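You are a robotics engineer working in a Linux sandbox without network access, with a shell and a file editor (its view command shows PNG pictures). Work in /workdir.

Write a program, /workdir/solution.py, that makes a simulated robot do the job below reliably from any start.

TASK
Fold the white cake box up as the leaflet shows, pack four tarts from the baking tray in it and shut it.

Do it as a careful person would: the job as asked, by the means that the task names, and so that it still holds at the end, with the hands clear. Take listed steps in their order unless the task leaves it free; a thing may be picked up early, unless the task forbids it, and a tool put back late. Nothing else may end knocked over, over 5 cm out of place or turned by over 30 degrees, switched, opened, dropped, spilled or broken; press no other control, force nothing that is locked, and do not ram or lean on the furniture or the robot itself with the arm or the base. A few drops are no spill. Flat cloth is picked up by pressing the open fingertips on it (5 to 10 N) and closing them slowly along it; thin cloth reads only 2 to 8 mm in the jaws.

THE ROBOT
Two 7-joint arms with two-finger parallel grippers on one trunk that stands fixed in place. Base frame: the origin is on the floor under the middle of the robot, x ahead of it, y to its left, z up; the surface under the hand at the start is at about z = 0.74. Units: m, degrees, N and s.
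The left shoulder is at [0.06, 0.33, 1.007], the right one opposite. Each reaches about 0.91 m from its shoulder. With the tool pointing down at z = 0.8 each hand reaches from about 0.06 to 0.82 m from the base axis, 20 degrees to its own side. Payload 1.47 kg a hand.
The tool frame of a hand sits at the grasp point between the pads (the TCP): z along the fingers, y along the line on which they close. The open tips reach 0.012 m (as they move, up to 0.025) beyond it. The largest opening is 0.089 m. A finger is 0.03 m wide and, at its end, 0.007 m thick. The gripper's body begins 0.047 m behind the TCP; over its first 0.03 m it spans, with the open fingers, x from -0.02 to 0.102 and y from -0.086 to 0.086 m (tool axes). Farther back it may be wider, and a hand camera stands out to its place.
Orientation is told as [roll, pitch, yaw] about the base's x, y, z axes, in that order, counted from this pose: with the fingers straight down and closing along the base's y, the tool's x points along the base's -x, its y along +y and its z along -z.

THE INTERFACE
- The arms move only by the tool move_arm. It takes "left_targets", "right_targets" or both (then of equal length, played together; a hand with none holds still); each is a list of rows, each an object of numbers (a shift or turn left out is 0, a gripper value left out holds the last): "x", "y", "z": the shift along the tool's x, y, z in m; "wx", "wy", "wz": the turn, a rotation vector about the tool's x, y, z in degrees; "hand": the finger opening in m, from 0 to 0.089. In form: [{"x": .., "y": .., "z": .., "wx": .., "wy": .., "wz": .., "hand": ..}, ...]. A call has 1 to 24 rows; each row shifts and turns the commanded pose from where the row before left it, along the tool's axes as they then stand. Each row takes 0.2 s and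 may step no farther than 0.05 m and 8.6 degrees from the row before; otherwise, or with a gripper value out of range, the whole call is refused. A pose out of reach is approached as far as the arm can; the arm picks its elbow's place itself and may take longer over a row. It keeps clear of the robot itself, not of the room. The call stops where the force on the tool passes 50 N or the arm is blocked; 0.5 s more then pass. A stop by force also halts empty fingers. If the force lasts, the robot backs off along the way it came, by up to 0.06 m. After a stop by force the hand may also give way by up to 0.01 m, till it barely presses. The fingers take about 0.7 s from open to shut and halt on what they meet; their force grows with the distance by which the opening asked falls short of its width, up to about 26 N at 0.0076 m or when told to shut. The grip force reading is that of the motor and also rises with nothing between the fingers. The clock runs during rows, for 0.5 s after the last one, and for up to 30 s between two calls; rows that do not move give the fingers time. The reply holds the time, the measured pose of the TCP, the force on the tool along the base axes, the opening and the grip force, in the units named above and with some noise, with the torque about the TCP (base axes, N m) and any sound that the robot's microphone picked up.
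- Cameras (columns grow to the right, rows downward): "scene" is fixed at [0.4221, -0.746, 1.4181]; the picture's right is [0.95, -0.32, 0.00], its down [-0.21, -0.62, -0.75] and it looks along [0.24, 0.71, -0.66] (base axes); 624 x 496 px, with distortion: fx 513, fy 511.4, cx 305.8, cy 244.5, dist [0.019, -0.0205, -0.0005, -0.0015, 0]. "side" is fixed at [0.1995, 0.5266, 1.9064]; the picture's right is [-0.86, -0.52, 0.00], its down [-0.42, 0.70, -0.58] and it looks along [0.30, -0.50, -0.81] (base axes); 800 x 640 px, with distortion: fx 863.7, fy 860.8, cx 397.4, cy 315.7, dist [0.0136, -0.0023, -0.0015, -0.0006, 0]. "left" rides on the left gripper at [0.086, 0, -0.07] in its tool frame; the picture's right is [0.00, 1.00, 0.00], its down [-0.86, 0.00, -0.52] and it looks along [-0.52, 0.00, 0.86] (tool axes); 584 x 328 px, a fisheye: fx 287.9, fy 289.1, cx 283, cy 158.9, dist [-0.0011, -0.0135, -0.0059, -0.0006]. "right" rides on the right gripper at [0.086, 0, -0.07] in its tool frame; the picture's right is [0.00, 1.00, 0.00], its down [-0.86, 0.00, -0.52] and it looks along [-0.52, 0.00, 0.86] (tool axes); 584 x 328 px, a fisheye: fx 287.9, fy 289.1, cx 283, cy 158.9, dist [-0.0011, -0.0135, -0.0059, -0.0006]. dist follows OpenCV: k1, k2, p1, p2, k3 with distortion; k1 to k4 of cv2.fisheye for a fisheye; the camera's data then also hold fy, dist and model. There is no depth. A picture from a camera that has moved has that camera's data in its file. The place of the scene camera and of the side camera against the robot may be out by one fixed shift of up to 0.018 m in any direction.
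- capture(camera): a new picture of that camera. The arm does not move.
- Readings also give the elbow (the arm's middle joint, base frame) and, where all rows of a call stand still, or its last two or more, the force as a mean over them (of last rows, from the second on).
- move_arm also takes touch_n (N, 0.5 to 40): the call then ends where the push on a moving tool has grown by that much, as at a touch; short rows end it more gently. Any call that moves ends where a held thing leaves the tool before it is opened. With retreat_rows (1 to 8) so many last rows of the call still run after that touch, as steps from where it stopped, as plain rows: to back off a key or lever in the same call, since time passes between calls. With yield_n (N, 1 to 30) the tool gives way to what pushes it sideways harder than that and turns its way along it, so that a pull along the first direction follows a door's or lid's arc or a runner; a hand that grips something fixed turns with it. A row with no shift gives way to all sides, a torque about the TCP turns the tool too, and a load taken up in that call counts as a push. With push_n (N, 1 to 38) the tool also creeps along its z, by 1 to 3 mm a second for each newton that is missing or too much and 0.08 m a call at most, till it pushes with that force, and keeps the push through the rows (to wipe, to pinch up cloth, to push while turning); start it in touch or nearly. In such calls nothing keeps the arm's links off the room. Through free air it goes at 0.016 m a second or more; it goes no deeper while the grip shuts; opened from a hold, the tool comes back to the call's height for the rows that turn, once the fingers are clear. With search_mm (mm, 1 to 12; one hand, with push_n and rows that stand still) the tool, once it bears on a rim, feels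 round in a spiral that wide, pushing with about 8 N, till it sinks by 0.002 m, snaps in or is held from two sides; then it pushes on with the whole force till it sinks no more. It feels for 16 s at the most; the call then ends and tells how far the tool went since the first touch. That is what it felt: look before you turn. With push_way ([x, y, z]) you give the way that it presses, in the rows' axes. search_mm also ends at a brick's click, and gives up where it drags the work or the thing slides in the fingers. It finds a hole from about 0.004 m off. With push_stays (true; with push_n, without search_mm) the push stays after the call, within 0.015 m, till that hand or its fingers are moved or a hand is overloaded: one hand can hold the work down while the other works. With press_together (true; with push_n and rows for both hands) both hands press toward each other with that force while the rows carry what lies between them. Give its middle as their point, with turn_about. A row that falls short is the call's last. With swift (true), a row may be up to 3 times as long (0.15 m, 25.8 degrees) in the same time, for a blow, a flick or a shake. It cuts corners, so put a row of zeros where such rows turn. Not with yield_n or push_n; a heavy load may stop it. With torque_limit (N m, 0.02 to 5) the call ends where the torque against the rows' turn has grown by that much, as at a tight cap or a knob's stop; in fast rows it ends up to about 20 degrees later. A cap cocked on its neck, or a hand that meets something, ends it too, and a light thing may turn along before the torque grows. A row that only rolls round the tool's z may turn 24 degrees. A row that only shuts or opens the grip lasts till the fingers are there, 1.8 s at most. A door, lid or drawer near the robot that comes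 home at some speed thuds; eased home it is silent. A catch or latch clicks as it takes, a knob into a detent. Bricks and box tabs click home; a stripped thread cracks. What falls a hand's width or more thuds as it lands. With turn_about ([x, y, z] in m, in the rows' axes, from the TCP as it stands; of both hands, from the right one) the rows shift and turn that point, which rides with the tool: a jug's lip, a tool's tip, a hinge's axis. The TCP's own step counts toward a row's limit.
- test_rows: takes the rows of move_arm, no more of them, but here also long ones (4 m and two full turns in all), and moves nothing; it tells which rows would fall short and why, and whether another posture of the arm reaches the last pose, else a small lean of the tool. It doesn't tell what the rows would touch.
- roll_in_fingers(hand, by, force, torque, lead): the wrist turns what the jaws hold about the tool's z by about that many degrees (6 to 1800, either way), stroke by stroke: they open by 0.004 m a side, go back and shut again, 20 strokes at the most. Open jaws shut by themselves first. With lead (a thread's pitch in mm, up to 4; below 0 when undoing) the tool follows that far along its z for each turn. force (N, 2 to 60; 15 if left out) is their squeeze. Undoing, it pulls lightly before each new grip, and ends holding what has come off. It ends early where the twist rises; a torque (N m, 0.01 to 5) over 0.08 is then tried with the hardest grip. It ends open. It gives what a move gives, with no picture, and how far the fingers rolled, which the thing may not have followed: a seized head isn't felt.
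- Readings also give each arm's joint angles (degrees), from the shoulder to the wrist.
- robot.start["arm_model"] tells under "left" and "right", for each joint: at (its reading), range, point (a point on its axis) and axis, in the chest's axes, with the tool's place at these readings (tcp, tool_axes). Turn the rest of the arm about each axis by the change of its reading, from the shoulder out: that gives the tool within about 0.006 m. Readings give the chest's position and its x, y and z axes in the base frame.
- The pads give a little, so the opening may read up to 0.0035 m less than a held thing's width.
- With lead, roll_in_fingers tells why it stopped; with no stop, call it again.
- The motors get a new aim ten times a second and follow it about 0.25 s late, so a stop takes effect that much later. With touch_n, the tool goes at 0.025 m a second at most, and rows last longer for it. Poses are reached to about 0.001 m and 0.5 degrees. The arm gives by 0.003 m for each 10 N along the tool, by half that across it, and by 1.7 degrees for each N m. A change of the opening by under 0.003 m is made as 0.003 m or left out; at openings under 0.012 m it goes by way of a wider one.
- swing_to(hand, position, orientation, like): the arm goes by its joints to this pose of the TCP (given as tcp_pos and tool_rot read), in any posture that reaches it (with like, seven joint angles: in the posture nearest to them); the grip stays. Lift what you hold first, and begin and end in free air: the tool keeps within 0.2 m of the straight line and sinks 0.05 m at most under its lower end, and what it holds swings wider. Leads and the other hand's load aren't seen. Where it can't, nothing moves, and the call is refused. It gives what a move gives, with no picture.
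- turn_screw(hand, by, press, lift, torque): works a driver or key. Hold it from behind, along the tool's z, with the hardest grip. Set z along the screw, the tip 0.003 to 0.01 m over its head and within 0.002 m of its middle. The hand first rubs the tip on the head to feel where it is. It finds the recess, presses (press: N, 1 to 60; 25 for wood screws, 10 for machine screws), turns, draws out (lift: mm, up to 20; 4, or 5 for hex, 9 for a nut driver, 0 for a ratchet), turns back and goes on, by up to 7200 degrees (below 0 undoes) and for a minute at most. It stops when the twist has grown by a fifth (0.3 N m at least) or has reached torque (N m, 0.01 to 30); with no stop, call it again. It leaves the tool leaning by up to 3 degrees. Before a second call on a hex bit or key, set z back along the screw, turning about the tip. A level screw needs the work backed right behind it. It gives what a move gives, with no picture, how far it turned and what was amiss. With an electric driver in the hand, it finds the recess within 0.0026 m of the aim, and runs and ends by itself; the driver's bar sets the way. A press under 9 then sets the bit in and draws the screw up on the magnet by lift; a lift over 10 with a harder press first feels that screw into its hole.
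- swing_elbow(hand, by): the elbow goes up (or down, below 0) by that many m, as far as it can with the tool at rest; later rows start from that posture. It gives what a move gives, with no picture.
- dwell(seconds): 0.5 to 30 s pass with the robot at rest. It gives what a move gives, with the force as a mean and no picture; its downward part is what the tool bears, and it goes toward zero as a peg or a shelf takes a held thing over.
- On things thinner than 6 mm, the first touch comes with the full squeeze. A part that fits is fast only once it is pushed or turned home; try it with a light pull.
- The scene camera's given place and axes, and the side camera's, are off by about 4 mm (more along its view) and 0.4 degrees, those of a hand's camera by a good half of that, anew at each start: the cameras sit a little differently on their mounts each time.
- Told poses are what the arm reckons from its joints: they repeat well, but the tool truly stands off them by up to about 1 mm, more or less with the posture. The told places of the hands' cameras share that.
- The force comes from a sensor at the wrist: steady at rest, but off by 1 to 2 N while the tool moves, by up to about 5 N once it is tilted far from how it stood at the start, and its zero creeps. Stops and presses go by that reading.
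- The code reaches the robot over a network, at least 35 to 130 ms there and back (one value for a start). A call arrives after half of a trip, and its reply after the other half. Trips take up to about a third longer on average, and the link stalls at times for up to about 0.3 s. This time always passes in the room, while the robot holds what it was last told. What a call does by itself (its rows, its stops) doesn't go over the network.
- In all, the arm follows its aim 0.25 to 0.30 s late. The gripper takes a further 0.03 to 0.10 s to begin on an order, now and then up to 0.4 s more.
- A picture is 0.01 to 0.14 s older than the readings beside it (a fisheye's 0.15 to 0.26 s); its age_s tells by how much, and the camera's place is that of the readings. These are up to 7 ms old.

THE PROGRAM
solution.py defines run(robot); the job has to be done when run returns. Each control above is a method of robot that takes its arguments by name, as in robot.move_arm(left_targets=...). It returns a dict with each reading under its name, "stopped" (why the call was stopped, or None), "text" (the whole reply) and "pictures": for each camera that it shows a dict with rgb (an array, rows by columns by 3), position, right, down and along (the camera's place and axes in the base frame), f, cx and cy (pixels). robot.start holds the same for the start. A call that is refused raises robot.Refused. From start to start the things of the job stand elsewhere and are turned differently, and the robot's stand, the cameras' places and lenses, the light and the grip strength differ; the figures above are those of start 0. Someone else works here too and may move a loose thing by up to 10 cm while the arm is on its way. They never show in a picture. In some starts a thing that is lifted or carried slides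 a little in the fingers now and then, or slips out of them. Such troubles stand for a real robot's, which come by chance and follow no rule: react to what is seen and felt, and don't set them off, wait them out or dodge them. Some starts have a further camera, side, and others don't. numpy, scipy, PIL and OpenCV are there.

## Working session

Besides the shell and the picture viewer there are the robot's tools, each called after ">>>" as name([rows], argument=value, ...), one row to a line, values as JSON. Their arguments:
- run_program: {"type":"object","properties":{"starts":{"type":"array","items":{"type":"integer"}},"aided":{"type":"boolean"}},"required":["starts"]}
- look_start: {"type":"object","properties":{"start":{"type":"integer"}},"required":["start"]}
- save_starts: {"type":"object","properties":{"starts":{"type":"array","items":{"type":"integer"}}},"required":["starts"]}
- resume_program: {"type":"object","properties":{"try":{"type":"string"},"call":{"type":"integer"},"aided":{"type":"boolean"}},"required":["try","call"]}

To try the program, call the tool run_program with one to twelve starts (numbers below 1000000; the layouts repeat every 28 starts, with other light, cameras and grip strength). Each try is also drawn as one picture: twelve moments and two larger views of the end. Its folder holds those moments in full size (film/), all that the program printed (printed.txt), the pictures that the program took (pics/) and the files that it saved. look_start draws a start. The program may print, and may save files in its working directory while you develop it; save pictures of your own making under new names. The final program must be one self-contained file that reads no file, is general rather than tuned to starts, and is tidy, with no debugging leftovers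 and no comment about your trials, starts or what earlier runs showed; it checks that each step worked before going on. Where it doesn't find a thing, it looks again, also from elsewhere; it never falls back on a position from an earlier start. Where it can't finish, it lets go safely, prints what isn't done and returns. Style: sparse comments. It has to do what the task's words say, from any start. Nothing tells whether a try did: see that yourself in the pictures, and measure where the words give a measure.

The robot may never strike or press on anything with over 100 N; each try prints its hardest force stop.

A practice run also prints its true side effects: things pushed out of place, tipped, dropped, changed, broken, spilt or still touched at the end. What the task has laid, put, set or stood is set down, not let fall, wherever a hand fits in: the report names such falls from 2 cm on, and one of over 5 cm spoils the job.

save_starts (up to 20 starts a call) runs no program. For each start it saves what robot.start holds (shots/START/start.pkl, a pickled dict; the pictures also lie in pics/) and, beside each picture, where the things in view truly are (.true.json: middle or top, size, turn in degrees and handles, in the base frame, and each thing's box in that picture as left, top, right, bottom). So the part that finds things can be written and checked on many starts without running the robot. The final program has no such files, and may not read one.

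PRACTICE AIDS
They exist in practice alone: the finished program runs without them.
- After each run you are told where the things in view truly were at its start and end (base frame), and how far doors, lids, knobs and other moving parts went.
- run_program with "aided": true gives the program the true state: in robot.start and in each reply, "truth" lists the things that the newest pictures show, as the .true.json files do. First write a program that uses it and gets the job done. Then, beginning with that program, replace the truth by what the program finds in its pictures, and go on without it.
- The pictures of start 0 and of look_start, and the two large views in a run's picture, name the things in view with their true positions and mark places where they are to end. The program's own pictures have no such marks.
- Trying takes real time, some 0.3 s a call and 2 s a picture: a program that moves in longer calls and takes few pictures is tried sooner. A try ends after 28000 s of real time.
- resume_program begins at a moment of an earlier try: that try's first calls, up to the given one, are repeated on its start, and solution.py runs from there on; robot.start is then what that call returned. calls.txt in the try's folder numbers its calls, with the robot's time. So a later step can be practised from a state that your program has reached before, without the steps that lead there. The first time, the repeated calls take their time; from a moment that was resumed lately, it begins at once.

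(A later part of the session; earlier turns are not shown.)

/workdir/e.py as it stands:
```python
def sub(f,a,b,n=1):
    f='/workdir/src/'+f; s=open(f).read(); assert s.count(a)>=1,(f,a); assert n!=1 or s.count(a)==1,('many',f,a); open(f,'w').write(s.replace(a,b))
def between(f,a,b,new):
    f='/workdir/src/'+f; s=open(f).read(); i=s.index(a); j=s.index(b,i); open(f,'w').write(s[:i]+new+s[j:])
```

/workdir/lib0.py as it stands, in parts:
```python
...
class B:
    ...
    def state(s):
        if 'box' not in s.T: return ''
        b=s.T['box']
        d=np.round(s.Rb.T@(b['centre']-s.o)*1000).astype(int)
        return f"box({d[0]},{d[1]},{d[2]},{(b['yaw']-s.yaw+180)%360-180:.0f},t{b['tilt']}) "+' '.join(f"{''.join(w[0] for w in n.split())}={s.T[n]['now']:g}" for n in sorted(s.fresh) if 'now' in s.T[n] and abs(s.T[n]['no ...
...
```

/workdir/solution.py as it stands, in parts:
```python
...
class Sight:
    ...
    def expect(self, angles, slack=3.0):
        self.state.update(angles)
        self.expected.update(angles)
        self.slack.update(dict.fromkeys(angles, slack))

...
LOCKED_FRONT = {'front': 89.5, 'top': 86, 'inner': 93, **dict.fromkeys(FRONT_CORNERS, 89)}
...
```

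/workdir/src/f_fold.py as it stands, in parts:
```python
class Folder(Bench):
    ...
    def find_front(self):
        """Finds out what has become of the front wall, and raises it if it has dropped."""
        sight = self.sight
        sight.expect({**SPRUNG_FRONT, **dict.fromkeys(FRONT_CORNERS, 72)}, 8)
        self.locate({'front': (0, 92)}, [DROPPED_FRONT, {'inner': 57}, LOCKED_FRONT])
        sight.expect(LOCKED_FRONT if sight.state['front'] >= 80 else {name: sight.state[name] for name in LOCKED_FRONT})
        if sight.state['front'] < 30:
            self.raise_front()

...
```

```bash
cd /workdir && for r in 053 054 055 056 057 058 060 064 071 072; do echo -n "$r: "; for d in runs/$r*; do [ -f $d/log.txt ] && { grep -E " roll L" $d/log.txt | head -1 | grep -oE "wt=[0-9]+" | tr -d '\n'; echo -n "/$(grep -c again $d/log.txt) "; }; done; echo; done; for d in runs/07[12]*; do grep -B3 " shut " $d/log.txt | grep -oE "w[0-9.]+ |iw=[0-9]+|F\([^)]*\)" | tr '\n' ' '; echo; done
```

```text
053: /0 /0 /2 /0 /0 /0 /0 /0 
054: wt=3/0 
055: /0 /0 /0 /0 /1 /0 /0 /0 /0 /0 /0 /0 
056: wt=3/0 
057: wt=98/0 wt=98/0 wt=72/0 wt=99/0 wt=98/0 wt=98/0 wt=98/0 wt=99/0 wt=98/0 wt=72/0 wt=98/0 wt=98/0 
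058: /0 
060: wt=98/0 wt=98/0 wt=72/0 wt=98/0 wt=99/0 wt=72/0 wt=98/0 wt=72/0 wt=72/0 wt=99/0 wt=98/0 /0 
064: wt=72/0 wt=98/0 wt=72/0 
071: wt=83/0 /0 wt=99/0 wt=98/0 wt=99/1 wt=99/0 wt=91/0 
072: wt=72/0 wt=98/0 wt=98/0 wt=99/0 wt=72/0 wt=98/0 
F(-0,0,3) w16.0  iw=94 iw=101 F(0,0,0) w11.2  iw=107 iw=109 
F(1,0,1) w18.0  iw=86 F(0,0,-0) w15.6  iw=93 iw=104 iw=109 
F(-1,-0,3) w17.6  iw=85 F(0,0,0) w12.2  iw=104 iw=108 
F(1,-0,4) w19.5  iw=76 iw=87 F(1,-0,5) w12.4  iw=104 iw=108 
F(0,-1,2) w22.0  iw=63 iw=66 F(0,-1,2) w20.4  F(1,-1,4) w20.4  F(1,0,0) w20.9  iw=74 F(0,-0,-0) w17.2  iw=88 iw=102 iw=109 
F(-1,1,5) w19.2  iw=77 iw=92 F(-1,2,4) w13.9  iw=97 iw=108 
F(0,-0,1) w17.7  iw=88 iw=94 F(0,-0,-0) w12.4  iw=104 iw=109 
iw=92 F(0,-0,-0) w14.9  iw=98 F(-0,-0,-0) w12.7  iw=104 iw=109 
F(-0,-0,3) w20.8  iw=69 iw=81 F(0,0,3) w13.2  iw=102 iw=108 
F(0,-1,1) w19.6  iw=77 iw=89 F(0,-0,-1) w12.8  iw=103 iw=108 
iw=90 F(0,0,0) w14.4  iw=98 iw=105 iw=109 
iw=98 F(-0,0,-0) w13.1  iw=103 iw=107 iw=109 F(-1,0,-0) w12.1  iw=111 F(-0,0,-1) w9.2  
iw=96 F(1,0,-0) w14.4  iw=99 iw=105 iw=109 
```

```bash
cd /workdir && python3 - <<'E'
from e import *
sub('f_fold.py','''        sight.expect(LOCKED_FRONT if sight.state['front'] >= 80 else {name: sight.state[name] for name in LOCKED_FRONT})
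''','''        seen = {name: sight.state[name] for name in LOCKED_FRONT}
        sight.expect(seen if seen['front'] < 80 else LOCKED_FRONT)
''')
sub('f_fold.py',"        if sight.state['front'] < 30:","        if seen['front'] < 30:")
E
./mk final && sed -n '/def squeeze_front/,/def fold_back/p' solution.py; awk 'length>120' solution.py; python3 -m pyflakes solution.py 2>&1 | head; wc -l solution.py
```

```text
    def squeeze_front(self):
        arms, jaws = self.arms, self.wall_jaws
        arms.fly({LEFT: [jaws(85, 70, 42, 37), jaws(66, 34, 42, 37)]}, 25)
        for p in ((35, 30, 42, 37), (15, 34, 42, 37), (1.4, 36, 42, 37), (1.4, 36, 20, 37), (1.4, 33, 0, 37),
                  (1.4, 19, 0, 32)):
            arms.move({LEFT: [jaws(*p)]}, 5, still=1)
            if arms.opening(LEFT) > 42:
                raise Failure('the inner wall is caught by its edge')
        # Sides that lean inward would catch under the wall's top and keep the tabs out of their slots.
        self.rise(RIGHT)
        for p in ((3, 9, -5, 25), (3, 11, -5, 20)):
            arms.move({LEFT: [jaws(*p)]}, 5, still=1)
        for _ in range(3):
            for p in ((1.4, 12, 0, 16), (1.4, 13, 5, 12), (1.4, 13, 8, 8)):
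                arms.move({LEFT: [jaws(*p)]}, 5, still=1)
            arms.move({LEFT: [jaws(-4, 13)]}, still=4)
            thickness = arms.opening(LEFT)
            if thickness < 12:
                break
            arms.move({LEFT: [jaws(3, 13, 0, thickness + 6), jaws(3, 9, -5, thickness + 6)]}, 5, still=1)
        if not 7 < thickness < 14:
            raise Failure('the front wall did not roll over')

    def sink_tabs(self):
        """Bears on the squeezed wall with the other hand, so that its tabs sink in as the squeeze ends."""
        arms = self.arms
        path = [self.over_box(110, CLEAR, 90)]
        path += [Pose(self.box.world(tip), self.box.attitude(90, lean, 20))
                 for tip, lean in (((55, 10, 85), 12), ((72, -60, 80), 27), ((66, -EAR_Y, 62), 29))]
        arms.fly({RIGHT: path[1:]}, 25)
        arms.touch(RIGHT, -16 * UP)
        arms.push(RIGHT, 16, -UP, arms.relief(RIGHT, 16), still=3, push_stays=True)
        arms.move({LEFT: [self.wall_jaws(11, 13, 0, 30)]}, still=3)
        self.sight.expect(LOCKED_FRONT, 1)
        self.rise(LEFT)
        arms.fly({RIGHT: path[::-1]}, 25)

    def find_front(self):
        """Finds out what has become of the front wall, and raises it if it has dropped."""
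        sight = self.sight
        sight.expect({**SPRUNG_FRONT, **dict.fromkeys(FRONT_CORNERS, 72)}, 8)
        self.locate({'front': (0, 92)}, [DROPPED_FRONT, {'inner': 57}, LOCKED_FRONT])
        seen = {name: sight.state[name] for name in LOCKED_FRONT}
        sight.expect(seen if seen['front'] < 80 else LOCKED_FRONT)
        if seen['front'] < 30:
            self.raise_front()

    def lock_front(self):
        arms, finger = self.arms, self.front_finger
        if self.front_moved:
            self.find_front()
        self.place_blank(3)
        self.approach(lambda: {LEFT: finger(100, 105, 20), RIGHT: self.over_box(88, CLEAR, 90).opened(WIDE)})
        if self.sight.state['front'] < 80:
            self.front_moved, arms.clicks = True, 0
            self.roll_front()
            self.squeeze_front()
            self.sink_tabs()
        for force in (30, 33, 36):
            self.stand(left=finger(-3, CLEAR))
            self.check_folds(['front'], 89, 80, 92)
            arms.fly({LEFT: [finger(-3, CLEAR), finger(-3, 52)]}, 20)
            arms.touch(LEFT, -12 * UP)
            arms.push(LEFT, force, -UP, arms.relief(LEFT, force), 1, still=6)
            self.rise(LEFT)
            if arms.clicks >= 2:
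                break
            arms.fly({LEFT: [finger(11, CLEAR, 0, 30)]})
            self.check_folds(['front'], 89, 80, 92)
            self.pinch(LEFT, finger(11, 8, 0, 30), 10)
            arms.move({LEFT: [finger(11, 8, 0, 30)]}, still=1)
        self.rise(*HANDS, height=110)
        self.check_folds(['front'], 89, 84, 92)
        if arms.clicks < 2:
            raise Failure('the tabs did not click home')
        self.sight.expect({'front': 89.5}, 0.5)

    def fold_back(self):
python3.13: No module named pyflakes
1408 solution.py
```

```bash
cd /workdir && cp -r src src_073 && cp solution.py final_073.py
```

```text
(no output)
```

>>> run_program(starts=[5000,5001,5002,5003,5004,5005,5006,5007,5008,5009,5010,5011])

```text
start 5000: the program ran to its end; ended at 706 s after 428 calls; force stops 0; side effects: none; picture: runs/073_start5000/film.png
truly, at the start (base frame, m): white cake box middle [0.618, -0.151, 0.745], turned 163.0 degrees; tart middle [0.659, 0.171, 0.761], turned 128.0 degrees; white cake box inside top [0.618, -0.153, 0.747], turned 163.0 degrees; tart middle [0.751, 0.258, 0.761], turned 168.0 degrees; tart middle [0.749, 0.168, 0.761], turned 88.0 degrees; tart middle [0.661, 0.261, 0.761], turned -152.0 degrees; white cake box right side middle [0.52, -0.121, 0.745], turned to 0.0 degrees (shut 90.0, open 0.0); white cake box right back ear middle [0.488, -0.224, 0.745], turned to 0.0 degrees (shut 90.0, open 0.0); white cake box right front ear middle [0.552, -0.015, 0.745], turned to -0.0 degrees (shut 90.0, open 0.0); white cake box back wall middle [0.586, -0.254, 0.745], turned to -0.0 degrees (shut 90.0, open 0.0); white cake box front wall middle [0.65, -0.047, 0.745], turned to -0.0 degrees (shut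 90.0, open 0.0); white cake box right lid wing middle [0.466, -0.328, 0.745], turned to 0.0 degrees (shut 90.0, open 0.0); white cake box wall top middle [0.657, -0.024, 0.745], turned to -0.0 degrees (shut 90.0, open 0.0); white cake box inner wall middle [0.665, 0.0, 0.745], turned to 0.0 degrees (shut 90.0, open 0.0); white cake box lid middle [0.556, -0.353, 0.745], turned to 0.0 degrees (shut 90.0, open 0.0); white cake box left side middle [0.717, -0.181, 0.745], turned to 0.0 degrees (shut 90.0, open 0.0)
truly, at the end (base frame, m): white cake box middle [0.458, -0.104, 0.745], turned -180.0 degrees; tart middle [0.425, -0.14, 0.76], turned 128.0 degrees; white cake box inside top [0.458, -0.106, 0.747], turned -180.0 degrees; tart middle [0.491, -0.137, 0.76], turned -152.0 degrees; tart middle [0.425, -0.074, 0.76], turned 148.0 degrees; tart middle [0.491, -0.073, 0.76], turned 170.0 degrees; white cake box wall top middle [0.458, -0.021, 0.788], turned to 88.5 degrees (shut 90.0, open 0.0); white cake box lid middle [0.458, -0.111, 0.788], turned to 92.9 degrees (shut 90.0, open 0.0); white cake box lid flap middle [0.458, -0.029, 0.771], turned to 86.5 degrees (shut 90.0, open 0.0); white cake box back wall middle [0.458, -0.192, 0.767], turned to 87.0 degrees (shut 90.0, open 0.0); white cake box front wall middle [0.458, -0.017, 0.767], turned to 89.3 degrees (shut 90.0, open 0.0); white cake box inner wall middle [0.458, -0.025, 0.767], turned to 90.6 degrees (shut 90.0, open 0.0); white cake box right back ear middle [0.401, -0.188, 0.767], turned to 89.3 degrees (shut 90.0, open 0.0); white cake box left back ear middle [0.516, -0.188, 0.767], turned to 89.3 degrees (shut 90.0, open 0.0); white cake box right front ear middle [0.403, -0.021, 0.767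], turned to 89.5 degrees (shut 90.0, open 0.0); white cake box left front ear middle [0.513, -0.021, 0.767], turned to 89.5 degrees (shut 90.0, open 0.0)
truly, parts that move: white cake box right side turns from 90 (shut) to 0 (open) degrees: 0 at the start, 0 to 137.4 on the way, 89.1 at the end; white cake box right back ear turns from 90 (shut) to 0 (open) degrees: 0 at the start, -5.9 to 171.4 on the way, 89.3 at the end; white cake box right front ear turns from 90 (shut) to 0 (open) degrees: -0 at the start, -5.9 to 146 on the way, 89.5 at the end; white cake box back wall turns from 90 (shut) to 0 (open) degrees: -0 at the start, -2 to 90.6 on the way, 87 at the end; white cake box front wall turns from 90 (shut) to 0 (open) degrees: -0 at the start, -0 to 90.7 on the way, 89.3 at the end; white cake box right lid wing turns from 90 (shut) to 0 (open) degrees: 0 at the start, 0 to 172 on the way, 92 at the end; white cake box wall top turns from 90 (shut) to 0 (open) degrees: -0 at the start, -0.1 to 99 on the way, 88.5 at the end; white cake box inner wall turns from 90 (shut) to 0 (open) degrees: 0 at the start, 0 to 108.3 on the way, 90.6 at the end
The box is folded, holds four tarts and is shut.

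start 5001: the program ran to its end; ended at 734 s after 463 calls; force stops 0; side effects: none; picture: runs/073_start5001/film.png
truly, at the start (base frame, m): white cake box middle [0.69, -0.14, 0.75], turned 152.0 degrees; tart middle [0.651, 0.26, 0.766], turned -117.0 degrees; white cake box inside top [0.689, -0.141, 0.752], turned 152.0 degrees; tart middle [0.711, 0.148, 0.766], turned -157.0 degrees; tart middle [0.737, 0.234, 0.766], turned 163.0 degrees; tart middle [0.625, 0.174, 0.766], turned -77.0 degrees; white cake box right back ear middle [0.548, -0.186, 0.75], turned to 0.0 degrees (shut 90.0, open 0.0); white cake box right lid wing middle [0.506, -0.284, 0.75], turned to 0.0 degrees (shut 90.0, open 0.0); white cake box right side middle [0.599, -0.091, 0.75], turned to 0.0 degrees (shut 90.0, open 0.0); white cake box back wall middle [0.639, -0.235, 0.75], turned to -0.0 degrees (shut 90.0, open 0.0); white cake box lid middle [0.59, -0.326, 0.75], turned to 0.0 degrees (shut 90.0, open 0.0); white cake box right front ear middle [0.651, 0.006, 0.75], turned to -0.0 degrees (shut 90.0, open 0.0); white cake box lid flap middle [0.544, -0.413, 0.75], turned to 0.0 degrees (shut 90.0, open 0.0); white cake box front wall middle [0.741, -0.044, 0.75], turned to -0.0 degrees (shut 90.0, open 0.0); white cake box left back ear middle [0.73, -0.283, 0.75], turned to 0.0 degrees (shut 90.0, open 0.0); white cake box left lid wing middle [0.671, -0.373, 0.75], turned to 0.0 degrees (shut 90.0, open 0.0)
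truly, at the end (base frame, m): white cake box middle [0.456, -0.101, 0.75], turned 180.0 degrees; tart middle [0.424, -0.137, 0.765], turned -83.0 degrees; white cake box inside top [0.456, -0.102, 0.752], turned 180.0 degrees; tart middle [0.489, -0.138, 0.765], turned -159.0 degrees; tart middle [0.425, -0.07, 0.765], turned -117.0 degrees; tart middle [0.488, -0.071, 0.765], turned 163.0 degrees; white cake box wall top middle [0.457, -0.017, 0.794], turned to 88.3 degrees (shut 90.0, open 0.0); white cake box lid middle [0.456, -0.108, 0.793], turned to 92.9 degrees (shut 90.0, open 0.0); white cake box lid flap middle [0.457, -0.026, 0.776], turned to 86.5 degrees (shut 90.0, open 0.0); white cake box back wall middle [0.455, -0.188, 0.772], turned to 87.0 degrees (shut 90.0, open 0.0); white cake box front wall middle [0.457, -0.014, 0.772], turned to 89.3 degrees (shut 90.0, open 0.0); white cake box inner wall middle [0.457, -0.021, 0.772], turned to 90.7 degrees (shut 90.0, open 0.0); white cake box right back ear middle [0.398, -0.184, 0.772], turned to 89.3 degrees (shut 90.0, open 0.0); white cake box left back ear middle [0.513, -0.185, 0.772], turned to 89.3 degrees (shut 90.0, open 0.0); white cake box left front ear middle [0.511, -0.018, 0.772], turned to 89.5 degrees (shut 90.0, open 0.0); white cake box right front ear middle [0.402, -0.017, 0.772], turned to 89.5 degrees (shut 90.0, open 0.0)
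truly, parts that move: white cake box right back ear turns from 90 (shut) to 0 (open) degrees: 0 at the start, -3.5 to 171.2 on the way, 89.3 at the end; white cake box right lid wing turns from 90 (shut) to 0 (open) degrees: 0 at the start, 0 to 172 on the way, 91.2 at the end; white cake box right side turns from 90 (shut) to 0 (open) degrees: 0 at the start, 0 to 136.2 on the way, 89.1 at the end; white cake box back wall turns from 90 (shut) to 0 (open) degrees: -0 at the start, -1.7 to 90.6 on the way, 87 at the end; white cake box lid turns from 90 (shut) to 0 (open) degrees: 0 at the start, -0.9 to 92.9 on the way, 92.9 at the end; white cake box right front ear turns from 90 (shut) to 0 (open) degrees: -0 at the start, -3.6 to 146.5 on the way, 89.5 at the end; white cake box lid flap turns from 90 (shut) to 0 (open) degrees: 0 at the start, -15.8 to 121.7 on the way, 86.5 at the end; white cake box front wall turns from 90 (shut) to 0 (open) degrees: -0 at the start, -0 to 90.6 on the way, 89.3 at the end
The box is folded, holds four tarts and is shut.

start 5002: the program ran to its end; ended at 706 s after 436 calls; force stops 0; side effects: none; picture: runs/073_start5002/film.png
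truly, at the start (base frame, m): white cake box middle [0.619, -0.133, 0.743], turned 146.0 degrees; tart middle [0.766, 0.197, 0.758], turned 126.0 degrees; white cake box inside top [0.618, -0.134, 0.745], turned 146.0 degrees; tart middle [0.64, 0.218, 0.758], turned -114.0 degrees; tart middle [0.693, 0.145, 0.758], turned 166.0 degrees; tart middle [0.713, 0.27, 0.758], turned -154.0 degrees; white cake box right back ear middle [0.474, -0.164, 0.743], turned to 0.0 degrees (shut 90.0, open 0.0); white cake box right side middle [0.534, -0.075, 0.743], turned to 0.0 degrees (shut 90.0, open 0.0); white cake box right lid wing middle [0.421, -0.257, 0.743], turned to 0.0 degrees (shut 90.0, open 0.0); white cake box back wall middle [0.558, -0.222, 0.743], turned to -0.0 degrees (shut 90.0, open 0.0); white cake box lid middle [0.5, -0.307, 0.743], turned to 0.0 degrees (shut 90.0, open 0.0); white cake box right front ear middle [0.597, 0.016, 0.743], turned to -0.0 degrees (shut 90.0, open 0.0); white cake box left back ear middle [0.643, -0.28, 0.743], turned to 0.0 degrees (shut 90.0, open 0.0); white cake box lid flap middle [0.444, -0.389, 0.743], turned to 0.0 degrees (shut 90.0, open 0.0); baking tray middle [0.703, 0.207, 0.746], turned 126.0 degrees; white cake box front wall middle [0.68, -0.044, 0.743], turned to -0.0 degrees (shut 90.0, open 0.0)
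truly, at the end (base frame, m): white cake box middle [0.456, -0.105, 0.743], turned 180.0 degrees; tart middle [0.422, -0.141, 0.757], turned -113.0 degrees; white cake box inside top [0.456, -0.107, 0.745], turned 180.0 degrees; tart middle [0.49, -0.14, 0.757], turned 167.0 degrees; tart middle [0.423, -0.074, 0.757], turned -155.0 degrees; tart middle [0.488, -0.073, 0.757], turned 180.0 degrees; white cake box wall top middle [0.457, -0.021, 0.786], turned to 88.1 degrees (shut 90.0, open 0.0); white cake box lid middle [0.456, -0.112, 0.786], turned to 92.9 degrees (shut 90.0, open 0.0); white cake box lid flap middle [0.457, -0.03, 0.769], turned to 86.4 degrees (shut 90.0, open 0.0); white cake box back wall middle [0.456, -0.193, 0.765], turned to 87.0 degrees (shut 90.0, open 0.0); white cake box front wall middle [0.457, -0.018, 0.765], turned to 89.3 degrees (shut 90.0, open 0.0); white cake box inner wall middle [0.457, -0.025, 0.765], turned to 91.1 degrees (shut 90.0, open 0.0); white cake box right back ear middle [0.398, -0.188, 0.765], turned to 89.3 degrees (shut 90.0, open 0.0); white cake box right front ear middle [0.402, -0.021, 0.765], turned to 89.5 degrees (shut 90.0, open 0.0); white cake box left front ear middle [0.511, -0.022, 0.765], turned to 89.5 degrees (shut 90.0, open 0.0); white cake box right lid wing middle [0.38, -0.109, 0.77], turned to 91.8 degrees (shut 90.0, open 0.0)
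truly, parts that move: white cake box right back ear turns from 90 (shut) to 0 (open) degrees: 0 at the start, -4.7 to 170.5 on the way, 89.3 at the end; white cake box right side turns from 90 (shut) to 0 (open) degrees: 0 at the start, 0 to 136.9 on the way, 89 at the end; white cake box right lid wing turns from 90 (shut) to 0 (open) degrees: 0 at the start, 0 to 172 on the way, 91.8 at the end; white cake box back wall turns from 90 (shut) to 0 (open) degrees: -0 at the start, -2.1 to 90.6 on the way, 87 at the end; white cake box lid turns from 90 (shut) to 0 (open) degrees: 0 at the start, -0.9 to 93 on the way, 92.9 at the end; white cake box right front ear turns from 90 (shut) to 0 (open) degrees: -0 at the start, -4.7 to 147 on the way, 89.5 at the end; white cake box left back ear turns from 90 (shut) to 0 (open) degrees: 0 at the start, -0.5 to 169.4 on the way, 89.3 at the end; white cake box lid flap turns from 90 (shut) to 0 (open) degrees: 0 at the start, -19.5 to 108.3 on the way, 86.4 at the end
The box is folded, holds four tarts and is shut.

start 5003: the program ran to its end; ended at 664 s after 423 calls; force stops 0; side effects: none; picture: runs/073_start5003/film.png
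truly, at the start (base frame, m): white cake box middle [0.661, -0.205, 0.751], turned 176.0 degrees; tart middle [0.635, 0.276, 0.766], turned -144.0 degrees; white cake box inside top [0.661, -0.207, 0.753], turned 176.0 degrees; tart middle [0.572, 0.212, 0.766], turned -104.0 degrees; tart middle [0.636, 0.149, 0.766], turned 176.0 degrees; tart middle [0.699, 0.214, 0.766], turned 136.0 degrees; white cake box right side middle [0.558, -0.198, 0.751], turned to 0.0 degrees (shut 90.0, open 0.0); white cake box right back ear middle [0.551, -0.305, 0.751], turned to 0.0 degrees (shut 90.0, open 0.0); white cake box right front ear middle [0.566, -0.088, 0.751], turned to -0.0 degrees (shut 90.0, open 0.0); baking tray middle [0.635, 0.213, 0.754], turned 136.0 degrees; white cake box right lid wing middle [0.553, -0.412, 0.751], turned to 0.0 degrees (shut 90.0, open 0.0); white cake box back wall middle [0.654, -0.313, 0.751], turned to -0.0 degrees (shut 90.0, open 0.0); white cake box front wall middle [0.668, -0.097, 0.751], turned to -0.0 degrees (shut 90.0, open 0.0); white cake box wall top middle [0.67, -0.072, 0.751], turned to -0.0 degrees (shut 90.0, open 0.0); white cake box inner wall middle [0.672, -0.048, 0.751], turned to 0.0 degrees (shut 90.0, open 0.0); white cake box lid middle [0.647, -0.416, 0.751], turned to 0.0 degrees (shut 90.0, open 0.0)
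truly, at the end (base frame, m): white cake box middle [0.457, -0.103, 0.751], turned -179.0 degrees; tart middle [0.423, -0.14, 0.765], turned -105.0 degrees; white cake box inside top [0.457, -0.104, 0.753], turned -179.0 degrees; tart middle [0.49, -0.138, 0.765], turned 174.0 degrees; tart middle [0.424, -0.071, 0.765], turned -143.0 degrees; tart middle [0.49, -0.071, 0.765], turned 136.0 degrees; white cake box wall top middle [0.456, -0.019, 0.794], turned to 90.1 degrees (shut 90.0, open 0.0); white cake box lid middle [0.457, -0.11, 0.794], turned to 93.1 degrees (shut 90.0, open 0.0); white cake box lid flap middle [0.456, -0.027, 0.777], turned to 86.3 degrees (shut 90.0, open 0.0); white cake box back wall middle [0.458, -0.19, 0.773], turned to 87.1 degrees (shut 90.0, open 0.0); white cake box front wall middle [0.456, -0.016, 0.773], turned to 89.3 degrees (shut 90.0, open 0.0); white cake box inner wall middle [0.456, -0.023, 0.773], turned to 89.0 degrees (shut 90.0, open 0.0); white cake box left back ear middle [0.515, -0.186, 0.773], turned to 89.3 degrees (shut 90.0, open 0.0); white cake box right back ear middle [0.4, -0.187, 0.773], turned to 89.3 degrees (shut 90.0, open 0.0); white cake box left front ear middle [0.511, -0.019, 0.773], turned to 89.5 degrees (shut 90.0, open 0.0); white cake box right front ear middle [0.401, -0.02, 0.773], turned to 89.5 degrees (shut 90.0, open 0.0)
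truly, parts that move: white cake box right side turns from 90 (shut) to 0 (open) degrees: 0 at the start, 0 to 136.3 on the way, 89.4 at the end; white cake box right back ear turns from 90 (shut) to 0 (open) degrees: 0 at the start, -3.6 to 171.6 on the way, 89.3 at the end; white cake box right front ear turns from 90 (shut) to 0 (open) degrees: -0 at the start, -3.6 to 144.7 on the way, 89.5 at the end; white cake box right lid wing turns from 90 (shut) to 0 (open) degrees: 0 at the start, -0.1 to 172 on the way, 91.9 at the end; white cake box back wall turns from 90 (shut) to 0 (open) degrees: -0 at the start, -2.1 to 90.6 on the way, 87.1 at the end; white cake box front wall turns from 90 (shut) to 0 (open) degrees: -0 at the start, -0 to 90.7 on the way, 89.3 at the end; white cake box wall top turns from 90 (shut) to 0 (open) degrees: -0 at the start, -0 to 99.1 on the way, 90.1 at the end; white cake box inner wall turns from 90 (shut) to 0 (open) degrees: 0 at the start, 0 to 108 on the way, 89 at the end
The box is folded, holds four tarts and is shut.

start 5004: the program ran to its end; ended at 688 s after 438 calls; force stops 0; side effects: none; picture: runs/073_start5004/film.png
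truly, at the start (base frame, m): white cake box middle [0.631, -0.171, 0.739], turned -163.0 degrees; tart middle [0.64, 0.098, 0.754], turned -17.0 degrees; white cake box inside top [0.632, -0.172, 0.74], turned -163.0 degrees; tart middle [0.726, 0.071, 0.754], turned 63.0 degrees; tart middle [0.753, 0.157, 0.754], turned 103.0 degrees; tart middle [0.667, 0.184, 0.754], turned 23.0 degrees; white cake box right front ear middle [0.501, -0.095, 0.739], turned to -0.0 degrees (shut 90.0, open 0.0); white cake box right side middle [0.533, -0.201, 0.739], turned to 0.0 degrees (shut 90.0, open 0.0); white cake box front wall middle [0.6, -0.067, 0.739], turned to -0.0 degrees (shut 90.0, open 0.0); white cake box wall top middle [0.592, -0.043, 0.739], turned to -0.0 degrees (shut 90.0, open 0.0); white cake box inner wall middle [0.585, -0.02, 0.739], turned to 0.0 degrees (shut 90.0, open 0.0); white cake box right back ear middle [0.564, -0.303, 0.739], turned to 0.0 degrees (shut 90.0, open 0.0); baking tray middle [0.697, 0.127, 0.741], turned -17.0 degrees; white cake box back wall middle [0.663, -0.274, 0.739], turned to -0.0 degrees (shut 90.0, open 0.0); white cake box left front ear middle [0.698, -0.035, 0.739], turned to -0.0 degrees (shut 90.0, open 0.0); yellow napkin middle [0.654, 0.419, 0.753], its own corners [[0.538, 0.463, 0.741], [0.575, 0.376, 0.738], [0.712, 0.323, 0.74], [0.686, 0.477, 0.742]], 33% lying open
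truly, at the end (base frame, m): white cake box middle [0.456, -0.104, 0.739], turned 180.0 degrees; tart middle [0.422, -0.138, 0.753], turned -17.0 degrees; white cake box inside top [0.456, -0.106, 0.74], turned 180.0 degrees; tart middle [0.49, -0.14, 0.753], turned 21.0 degrees; tart middle [0.423, -0.073, 0.753], turned 121.0 degrees; tart middle [0.489, -0.073, 0.753], turned 102.0 degrees; white cake box wall top middle [0.457, -0.02, 0.782], turned to 89.0 degrees (shut 90.0, open 0.0); white cake box lid middle [0.456, -0.111, 0.781], turned to 93.1 degrees (shut 90.0, open 0.0); white cake box lid flap middle [0.457, -0.029, 0.764], turned to 86.3 degrees (shut 90.0, open 0.0); white cake box front wall middle [0.457, -0.017, 0.76], turned to 89.3 degrees (shut 90.0, open 0.0); white cake box inner wall middle [0.457, -0.024, 0.761], turned to 90.1 degrees (shut 90.0, open 0.0); white cake box back wall middle [0.456, -0.192, 0.76], turned to 87.1 degrees (shut 90.0, open 0.0); white cake box left front ear middle [0.511, -0.021, 0.761], turned to 89.5 degrees (shut 90.0, open 0.0); white cake box right front ear middle [0.402, -0.02, 0.761], turned to 89.5 degrees (shut 90.0, open 0.0); white cake box left back ear middle [0.513, -0.188, 0.76], turned to 89.3 degrees (shut 90.0, open 0.0); white cake box right back ear middle [0.398, -0.187, 0.76], turned to 89.3 degrees (shut 90.0, open 0.0)
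truly, parts that move: white cake box right front ear turns from 90 (shut) to 0 (open) degrees: -0 at the start, -7.4 to 149 on the way, 89.5 at the end; white cake box right side turns from 90 (shut) to 0 (open) degrees: 0 at the start, 0 to 138.2 on the way, 89.1 at the end; white cake box front wall turns from 90 (shut) to 0 (open) degrees: -0 at the start, -0 to 90.7 on the way, 89.3 at the end; white cake box wall top turns from 90 (shut) to 0 (open) degrees: -0 at the start, -0.1 to 98.8 on the way, 89 at the end; white cake box inner wall turns from 90 (shut) to 0 (open) degrees: 0 at the start, 0 to 107.9 on the way, 90.1 at the end; white cake box right back ear turns from 90 (shut) to 0 (open) degrees: 0 at the start, -7.4 to 169.9 on the way, 89.3 at the end; white cake box back wall turns from 90 (shut) to 0 (open) degrees: -0 at the start, -2 to 90.6 on the way, 87.1 at the end; white cake box left front ear turns from 90 (shut) to 0 (open) degrees: -0 at the start, -0.2 to 143.1 on the way, 89.5 at the end
The box is folded, holds four tarts and is shut.

start 5005: the program ran to its end; ended at 758 s after 469 calls; force stops 0; side effects: none; picture: runs/073_start5005/film.png
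truly, at the start (base frame, m): white cake box middle [0.653, -0.21, 0.749], turned 52.0 degrees; tart middle [0.705, 0.224, 0.764], turned 169.0 degrees; white cake box inside top [0.651, -0.209, 0.75], turned 52.0 degrees; tart middle [0.687, 0.136, 0.764], turned -151.0 degrees; tart middle [0.599, 0.153, 0.764], turned -71.0 degrees; tart middle [0.616, 0.242, 0.764], turned -111.0 degrees; white cake box left lid wing middle [0.426, -0.152, 0.749], turned to 0.0 degrees (shut 90.0, open 0.0); white cake box left back ear middle [0.505, -0.225, 0.749], turned to 0.0 degrees (shut 90.0, open 0.0); white cake box lid middle [0.486, -0.08, 0.749], turned to 0.0 degrees (shut 90.0, open 0.0); white cake box back wall middle [0.568, -0.143, 0.749], turned to -0.0 degrees (shut 90.0, open 0.0); white cake box lid flap middle [0.409, -0.019, 0.749], turned to 0.0 degrees (shut 90.0, open 0.0); white cake box left side middle [0.589, -0.291, 0.749], turned to 0.0 degrees (shut 90.0, open 0.0); white cake box right lid wing middle [0.542, -0.004, 0.749], turned to 0.0 degrees (shut 90.0, open 0.0); white cake box right back ear middle [0.632, -0.063, 0.749], turned to 0.0 degrees (shut 90.0, open 0.0); baking tray middle [0.652, 0.189, 0.751], turned 169.0 degrees; white cake box right side middle [0.716, -0.129, 0.749], turned to 0.0 degrees (shut 90.0, open 0.0)
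truly, at the end (base frame, m): white cake box middle [0.456, -0.102, 0.749], turned 180.0 degrees; tart middle [0.423, -0.138, 0.763], turned -71.0 degrees; white cake box inside top [0.456, -0.104, 0.75], turned 180.0 degrees; tart middle [0.49, -0.138, 0.763], turned -151.0 degrees; tart middle [0.424, -0.072, 0.763], turned -111.0 degrees; tart middle [0.489, -0.072, 0.763], turned 173.0 degrees; white cake box wall top middle [0.456, -0.018, 0.792], turned to 91.9 degrees (shut 90.0, open 0.0); white cake box lid middle [0.456, -0.109, 0.791], turned to 93.2 degrees (shut 90.0, open 0.0); white cake box lid flap middle [0.456, -0.027, 0.774], turned to 86.1 degrees (shut 90.0, open 0.0); white cake box back wall middle [0.455, -0.19, 0.771], turned to 87.1 degrees (shut 90.0, open 0.0); white cake box front wall middle [0.456, -0.015, 0.771], turned to 89.3 degrees (shut 90.0, open 0.0); white cake box inner wall middle [0.456, -0.022, 0.771], turned to 87.3 degrees (shut 90.0, open 0.0); white cake box right back ear middle [0.398, -0.185, 0.77], turned to 89.3 degrees (shut 90.0, open 0.0); white cake box left back ear middle [0.513, -0.186, 0.77], turned to 89.3 degrees (shut 90.0, open 0.0); white cake box left front ear middle [0.51, -0.019, 0.771], turned to 89.5 degrees (shut 90.0, open 0.0); white cake box right front ear middle [0.401, -0.018, 0.771], turned to 89.5 degrees (shut 90.0, open 0.0)
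truly, parts that move: white cake box left lid wing turns from 90 (shut) to 0 (open) degrees: 0 at the start, -0.1 to 172 on the way, 92.1 at the end; white cake box left back ear turns from 90 (shut) to 0 (open) degrees: 0 at the start, -0.3 to 169.6 on the way, 89.3 at the end; white cake box lid turns from 90 (shut) to 0 (open) degrees: 0 at the start, -1.9 to 93.3 on the way, 93.2 at the end; white cake box back wall turns from 90 (shut) to 0 (open) degrees: -0 at the start, -1.8 to 90.6 on the way, 87.1 at the end; white cake box lid flap turns from 90 (shut) to 0 (open) degrees: 0 at the start, -19.8 to 112.1 on the way, 86.1 at the end; white cake box left side turns from 90 (shut) to 0 (open) degrees: 0 at the start, 0 to 134.3 on the way, 89.6 at the end; white cake box right lid wing turns from 90 (shut) to 0 (open) degrees: 0 at the start, 0 to 172 on the way, 90.6 at the end; white cake box right back ear turns from 90 (shut) to 0 (open) degrees: 0 at the start, -6 to 171 on the way, 89.3 at the end
The box is folded, holds four tarts and is shut.

start 5006: the program ran to its end; ended at 683 s after 415 calls; force stops 0; side effects: none; picture: runs/073_start5006/film.png
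truly, at the start (base frame, m): white cake box middle [0.609, -0.195, 0.735], turned -176.0 degrees; tart middle [0.564, 0.132, 0.751], turned -54.0 degrees; white cake box inside top [0.609, -0.197, 0.737], turned -176.0 degrees; tart middle [0.69, 0.111, 0.751], turned 66.0 degrees; tart middle [0.637, 0.185, 0.751], turned -14.0 degrees; tart middle [0.616, 0.059, 0.751], turned 26.0 degrees; white cake box back wall middle [0.617, -0.303, 0.735], turned to -0.0 degrees (shut 90.0, open 0.0); white cake box right back ear middle [0.514, -0.311, 0.735], turned to 0.0 degrees (shut 90.0, open 0.0); white cake box right side middle [0.506, -0.203, 0.735], turned to 0.0 degrees (shut 90.0, open 0.0); white cake box lid middle [0.625, -0.406, 0.735], turned to 0.0 degrees (shut 90.0, open 0.0); white cake box right lid wing middle [0.532, -0.416, 0.735], turned to 0.0 degrees (shut 90.0, open 0.0); white cake box left back ear middle [0.719, -0.295, 0.735], turned to 0.0 degrees (shut 90.0, open 0.0); white cake box left side middle [0.711, -0.187, 0.735], turned to 0.0 degrees (shut 90.0, open 0.0); white cake box left lid wing middle [0.718, -0.402, 0.735], turned to 0.0 degrees (shut 90.0, open 0.0); white cake box front wall middle [0.6, -0.087, 0.735], turned to -0.0 degrees (shut 90.0, open 0.0); white cake box right front ear middle [0.497, -0.093, 0.735], turned to -0.0 degrees (shut 90.0, open 0.0)
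truly, at the end (base frame, m): white cake box middle [0.456, -0.103, 0.735], turned -180.0 degrees; tart middle [0.422, -0.139, 0.75], turned -56.0 degrees; white cake box inside top [0.456, -0.104, 0.737], turned -180.0 degrees; tart middle [0.489, -0.138, 0.75], turned 25.0 degrees; tart middle [0.422, -0.07, 0.75], turned -14.0 degrees; tart middle [0.488, -0.071, 0.75], turned 67.0 degrees; white cake box wall top middle [0.456, -0.019, 0.778], turned to 91.1 degrees (shut 90.0, open 0.0); white cake box lid middle [0.456, -0.11, 0.778], turned to 93.1 degrees (shut 90.0, open 0.0); white cake box lid flap middle [0.456, -0.027, 0.761], turned to 86.3 degrees (shut 90.0, open 0.0); white cake box back wall middle [0.456, -0.19, 0.757], turned to 87.1 degrees (shut 90.0, open 0.0); white cake box front wall middle [0.456, -0.016, 0.757], turned to 89.3 degrees (shut 90.0, open 0.0); white cake box inner wall middle [0.456, -0.023, 0.757], turned to 88.0 degrees (shut 90.0, open 0.0); white cake box left back ear middle [0.513, -0.186, 0.757], turned to 89.3 degrees (shut 90.0, open 0.0); white cake box left front ear middle [0.51, -0.019, 0.757], turned to 89.5 degrees (shut 90.0, open 0.0); white cake box right back ear middle [0.399, -0.186, 0.757], turned to 89.3 degrees (shut 90.0, open 0.0); white cake box right front ear middle [0.401, -0.019, 0.757], turned to 89.5 degrees (shut 90.0, open 0.0)
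truly, parts that move: white cake box back wall turns from 90 (shut) to 0 (open) degrees: -0 at the start, -2 to 90.6 on the way, 87.1 at the end; white cake box right back ear turns from 90 (shut) to 0 (open) degrees: 0 at the start, -7.5 to 170.3 on the way, 89.3 at the end; white cake box right side turns from 90 (shut) to 0 (open) degrees: 0 at the start, 0 to 138.2 on the way, 89.5 at the end; white cake box lid turns from 90 (shut) to 0 (open) degrees: 0 at the start, -2.2 to 93.1 on the way, 93.1 at the end; white cake box right lid wing turns from 90 (shut) to 0 (open) degrees: 0 at the start, 0 to 171.5 on the way, 91 at the end; white cake box left back ear turns from 90 (shut) to 0 (open) degrees: 0 at the start, 0 to 171.4 on the way, 89.3 at the end; white cake box left side turns from 90 (shut) to 0 (open) degrees: 0 at the start, 0 to 133.8 on the way, 89.5 at the end; white cake box left lid wing turns from 90 (shut) to 0 (open) degrees: 0 at the start, -0.1 to 172 on the way, 90.5 at the end
The box is folded, holds four tarts and is shut.

start 5007: the program ran to its end; ended at 658 s after 418 calls; force stops 0; side effects: none; picture: runs/073_start5007/film.png
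truly, at the start (base frame, m): white cake box middle [0.624, -0.262, 0.745], turned 170.0 degrees; tart middle [0.582, 0.162, 0.76], turned -99.0 degrees; white cake box inside top [0.623, -0.263, 0.746], turned 170.0 degrees; tart middle [0.584, 0.072, 0.76], turned -59.0 degrees; tart middle [0.674, 0.074, 0.76], turned -139.0 degrees; tart middle [0.672, 0.164, 0.76], turned -179.0 degrees; white cake box right front ear middle [0.542, -0.135, 0.745], turned to -0.0 degrees (shut 90.0, open 0.0); white cake box right side middle [0.522, -0.243, 0.745], turned to 0.0 degrees (shut 90.0, open 0.0); white cake box front wall middle [0.643, -0.155, 0.745], turned to -0.0 degrees (shut 90.0, open 0.0); white cake box right back ear middle [0.503, -0.349, 0.745], turned to 0.0 degrees (shut 90.0, open 0.0); white cake box wall top middle [0.647, -0.13, 0.745], turned to -0.0 degrees (shut 90.0, open 0.0); white cake box inner wall middle [0.651, -0.106, 0.745], turned to 0.0 degrees (shut 90.0, open 0.0); baking tray middle [0.628, 0.118, 0.747], turned -179.0 degrees; yellow napkin middle [0.618, 0.376, 0.759], its own corners [[0.502, 0.42, 0.747], [0.538, 0.333, 0.744], [0.675, 0.28, 0.746], [0.649, 0.434, 0.747]], 33% lying open; white cake box back wall middle [0.604, -0.368, 0.745], turned to -0.0 degrees (shut 90.0, open 0.0); white cake box left front ear middle [0.744, -0.171, 0.745], turned to -0.0 degrees (shut 90.0, open 0.0)
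truly, at the end (base frame, m): white cake box middle [0.457, -0.104, 0.745], turned 180.0 degrees; tart middle [0.424, -0.14, 0.759], turned -58.0 degrees; white cake box inside top [0.457, -0.106, 0.746], turned 180.0 degrees; tart middle [0.491, -0.139, 0.759], turned -99.0 degrees; tart middle [0.425, -0.072, 0.759], turned -138.0 degrees; tart middle [0.49, -0.073, 0.759], turned -179.0 degrees; white cake box wall top middle [0.457, -0.021, 0.788], turned to 90.5 degrees (shut 90.0, open 0.0); white cake box lid middle [0.457, -0.111, 0.787], turned to 93.0 degrees (shut 90.0, open 0.0); white cake box lid flap middle [0.457, -0.029, 0.77], turned to 86.4 degrees (shut 90.0, open 0.0); white cake box back wall middle [0.457, -0.192, 0.766], turned to 87.0 degrees (shut 90.0, open 0.0); white cake box front wall middle [0.457, -0.017, 0.766], turned to 89.3 degrees (shut 90.0, open 0.0); white cake box inner wall middle [0.457, -0.025, 0.766], turned to 88.5 degrees (shut 90.0, open 0.0); white cake box left back ear middle [0.514, -0.188, 0.766], turned to 89.3 degrees (shut 90.0, open 0.0); white cake box right back ear middle [0.4, -0.188, 0.766], turned to 89.3 degrees (shut 90.0, open 0.0); white cake box left front ear middle [0.512, -0.021, 0.766], turned to 89.5 degrees (shut 90.0, open 0.0); white cake box right front ear middle [0.402, -0.021, 0.766], turned to 89.5 degrees (shut 90.0, open 0.0)
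truly, parts that move: white cake box right front ear turns from 90 (shut) to 0 (open) degrees: -0 at the start, -4.6 to 145.3 on the way, 89.5 at the end; white cake box right side turns from 90 (shut) to 0 (open) degrees: 0 at the start, 0 to 136.9 on the way, 89.5 at the end; white cake box front wall turns from 90 (shut) to 0 (open) degrees: -0 at the start, -0 to 90.6 on the way, 89.3 at the end; white cake box right back ear turns from 90 (shut) to 0 (open) degrees: 0 at the start, -4.6 to 170.7 on the way, 89.3 at the end; white cake box wall top turns from 90 (shut) to 0 (open) degrees: -0 at the start, -0 to 98.6 on the way, 90.5 at the end; white cake box inner wall turns from 90 (shut) to 0 (open) degrees: 0 at the start, 0 to 108.4 on the way, 88.5 at the end; white cake box back wall turns from 90 (shut) to 0 (open) degrees: -0 at the start, -2 to 90.6 on the way, 87 at the end; white cake box left front ear turns from 90 (shut) to 0 (open) degrees: -0 at the start, -0.7 to 145.1 on the way, 89.5 at the end
The box is folded, holds four tarts and is shut.

start 5008: the program ran to its end; ended at 723 s after 433 calls; force stops 0; side effects: none; picture: runs/073_start5008/film.png
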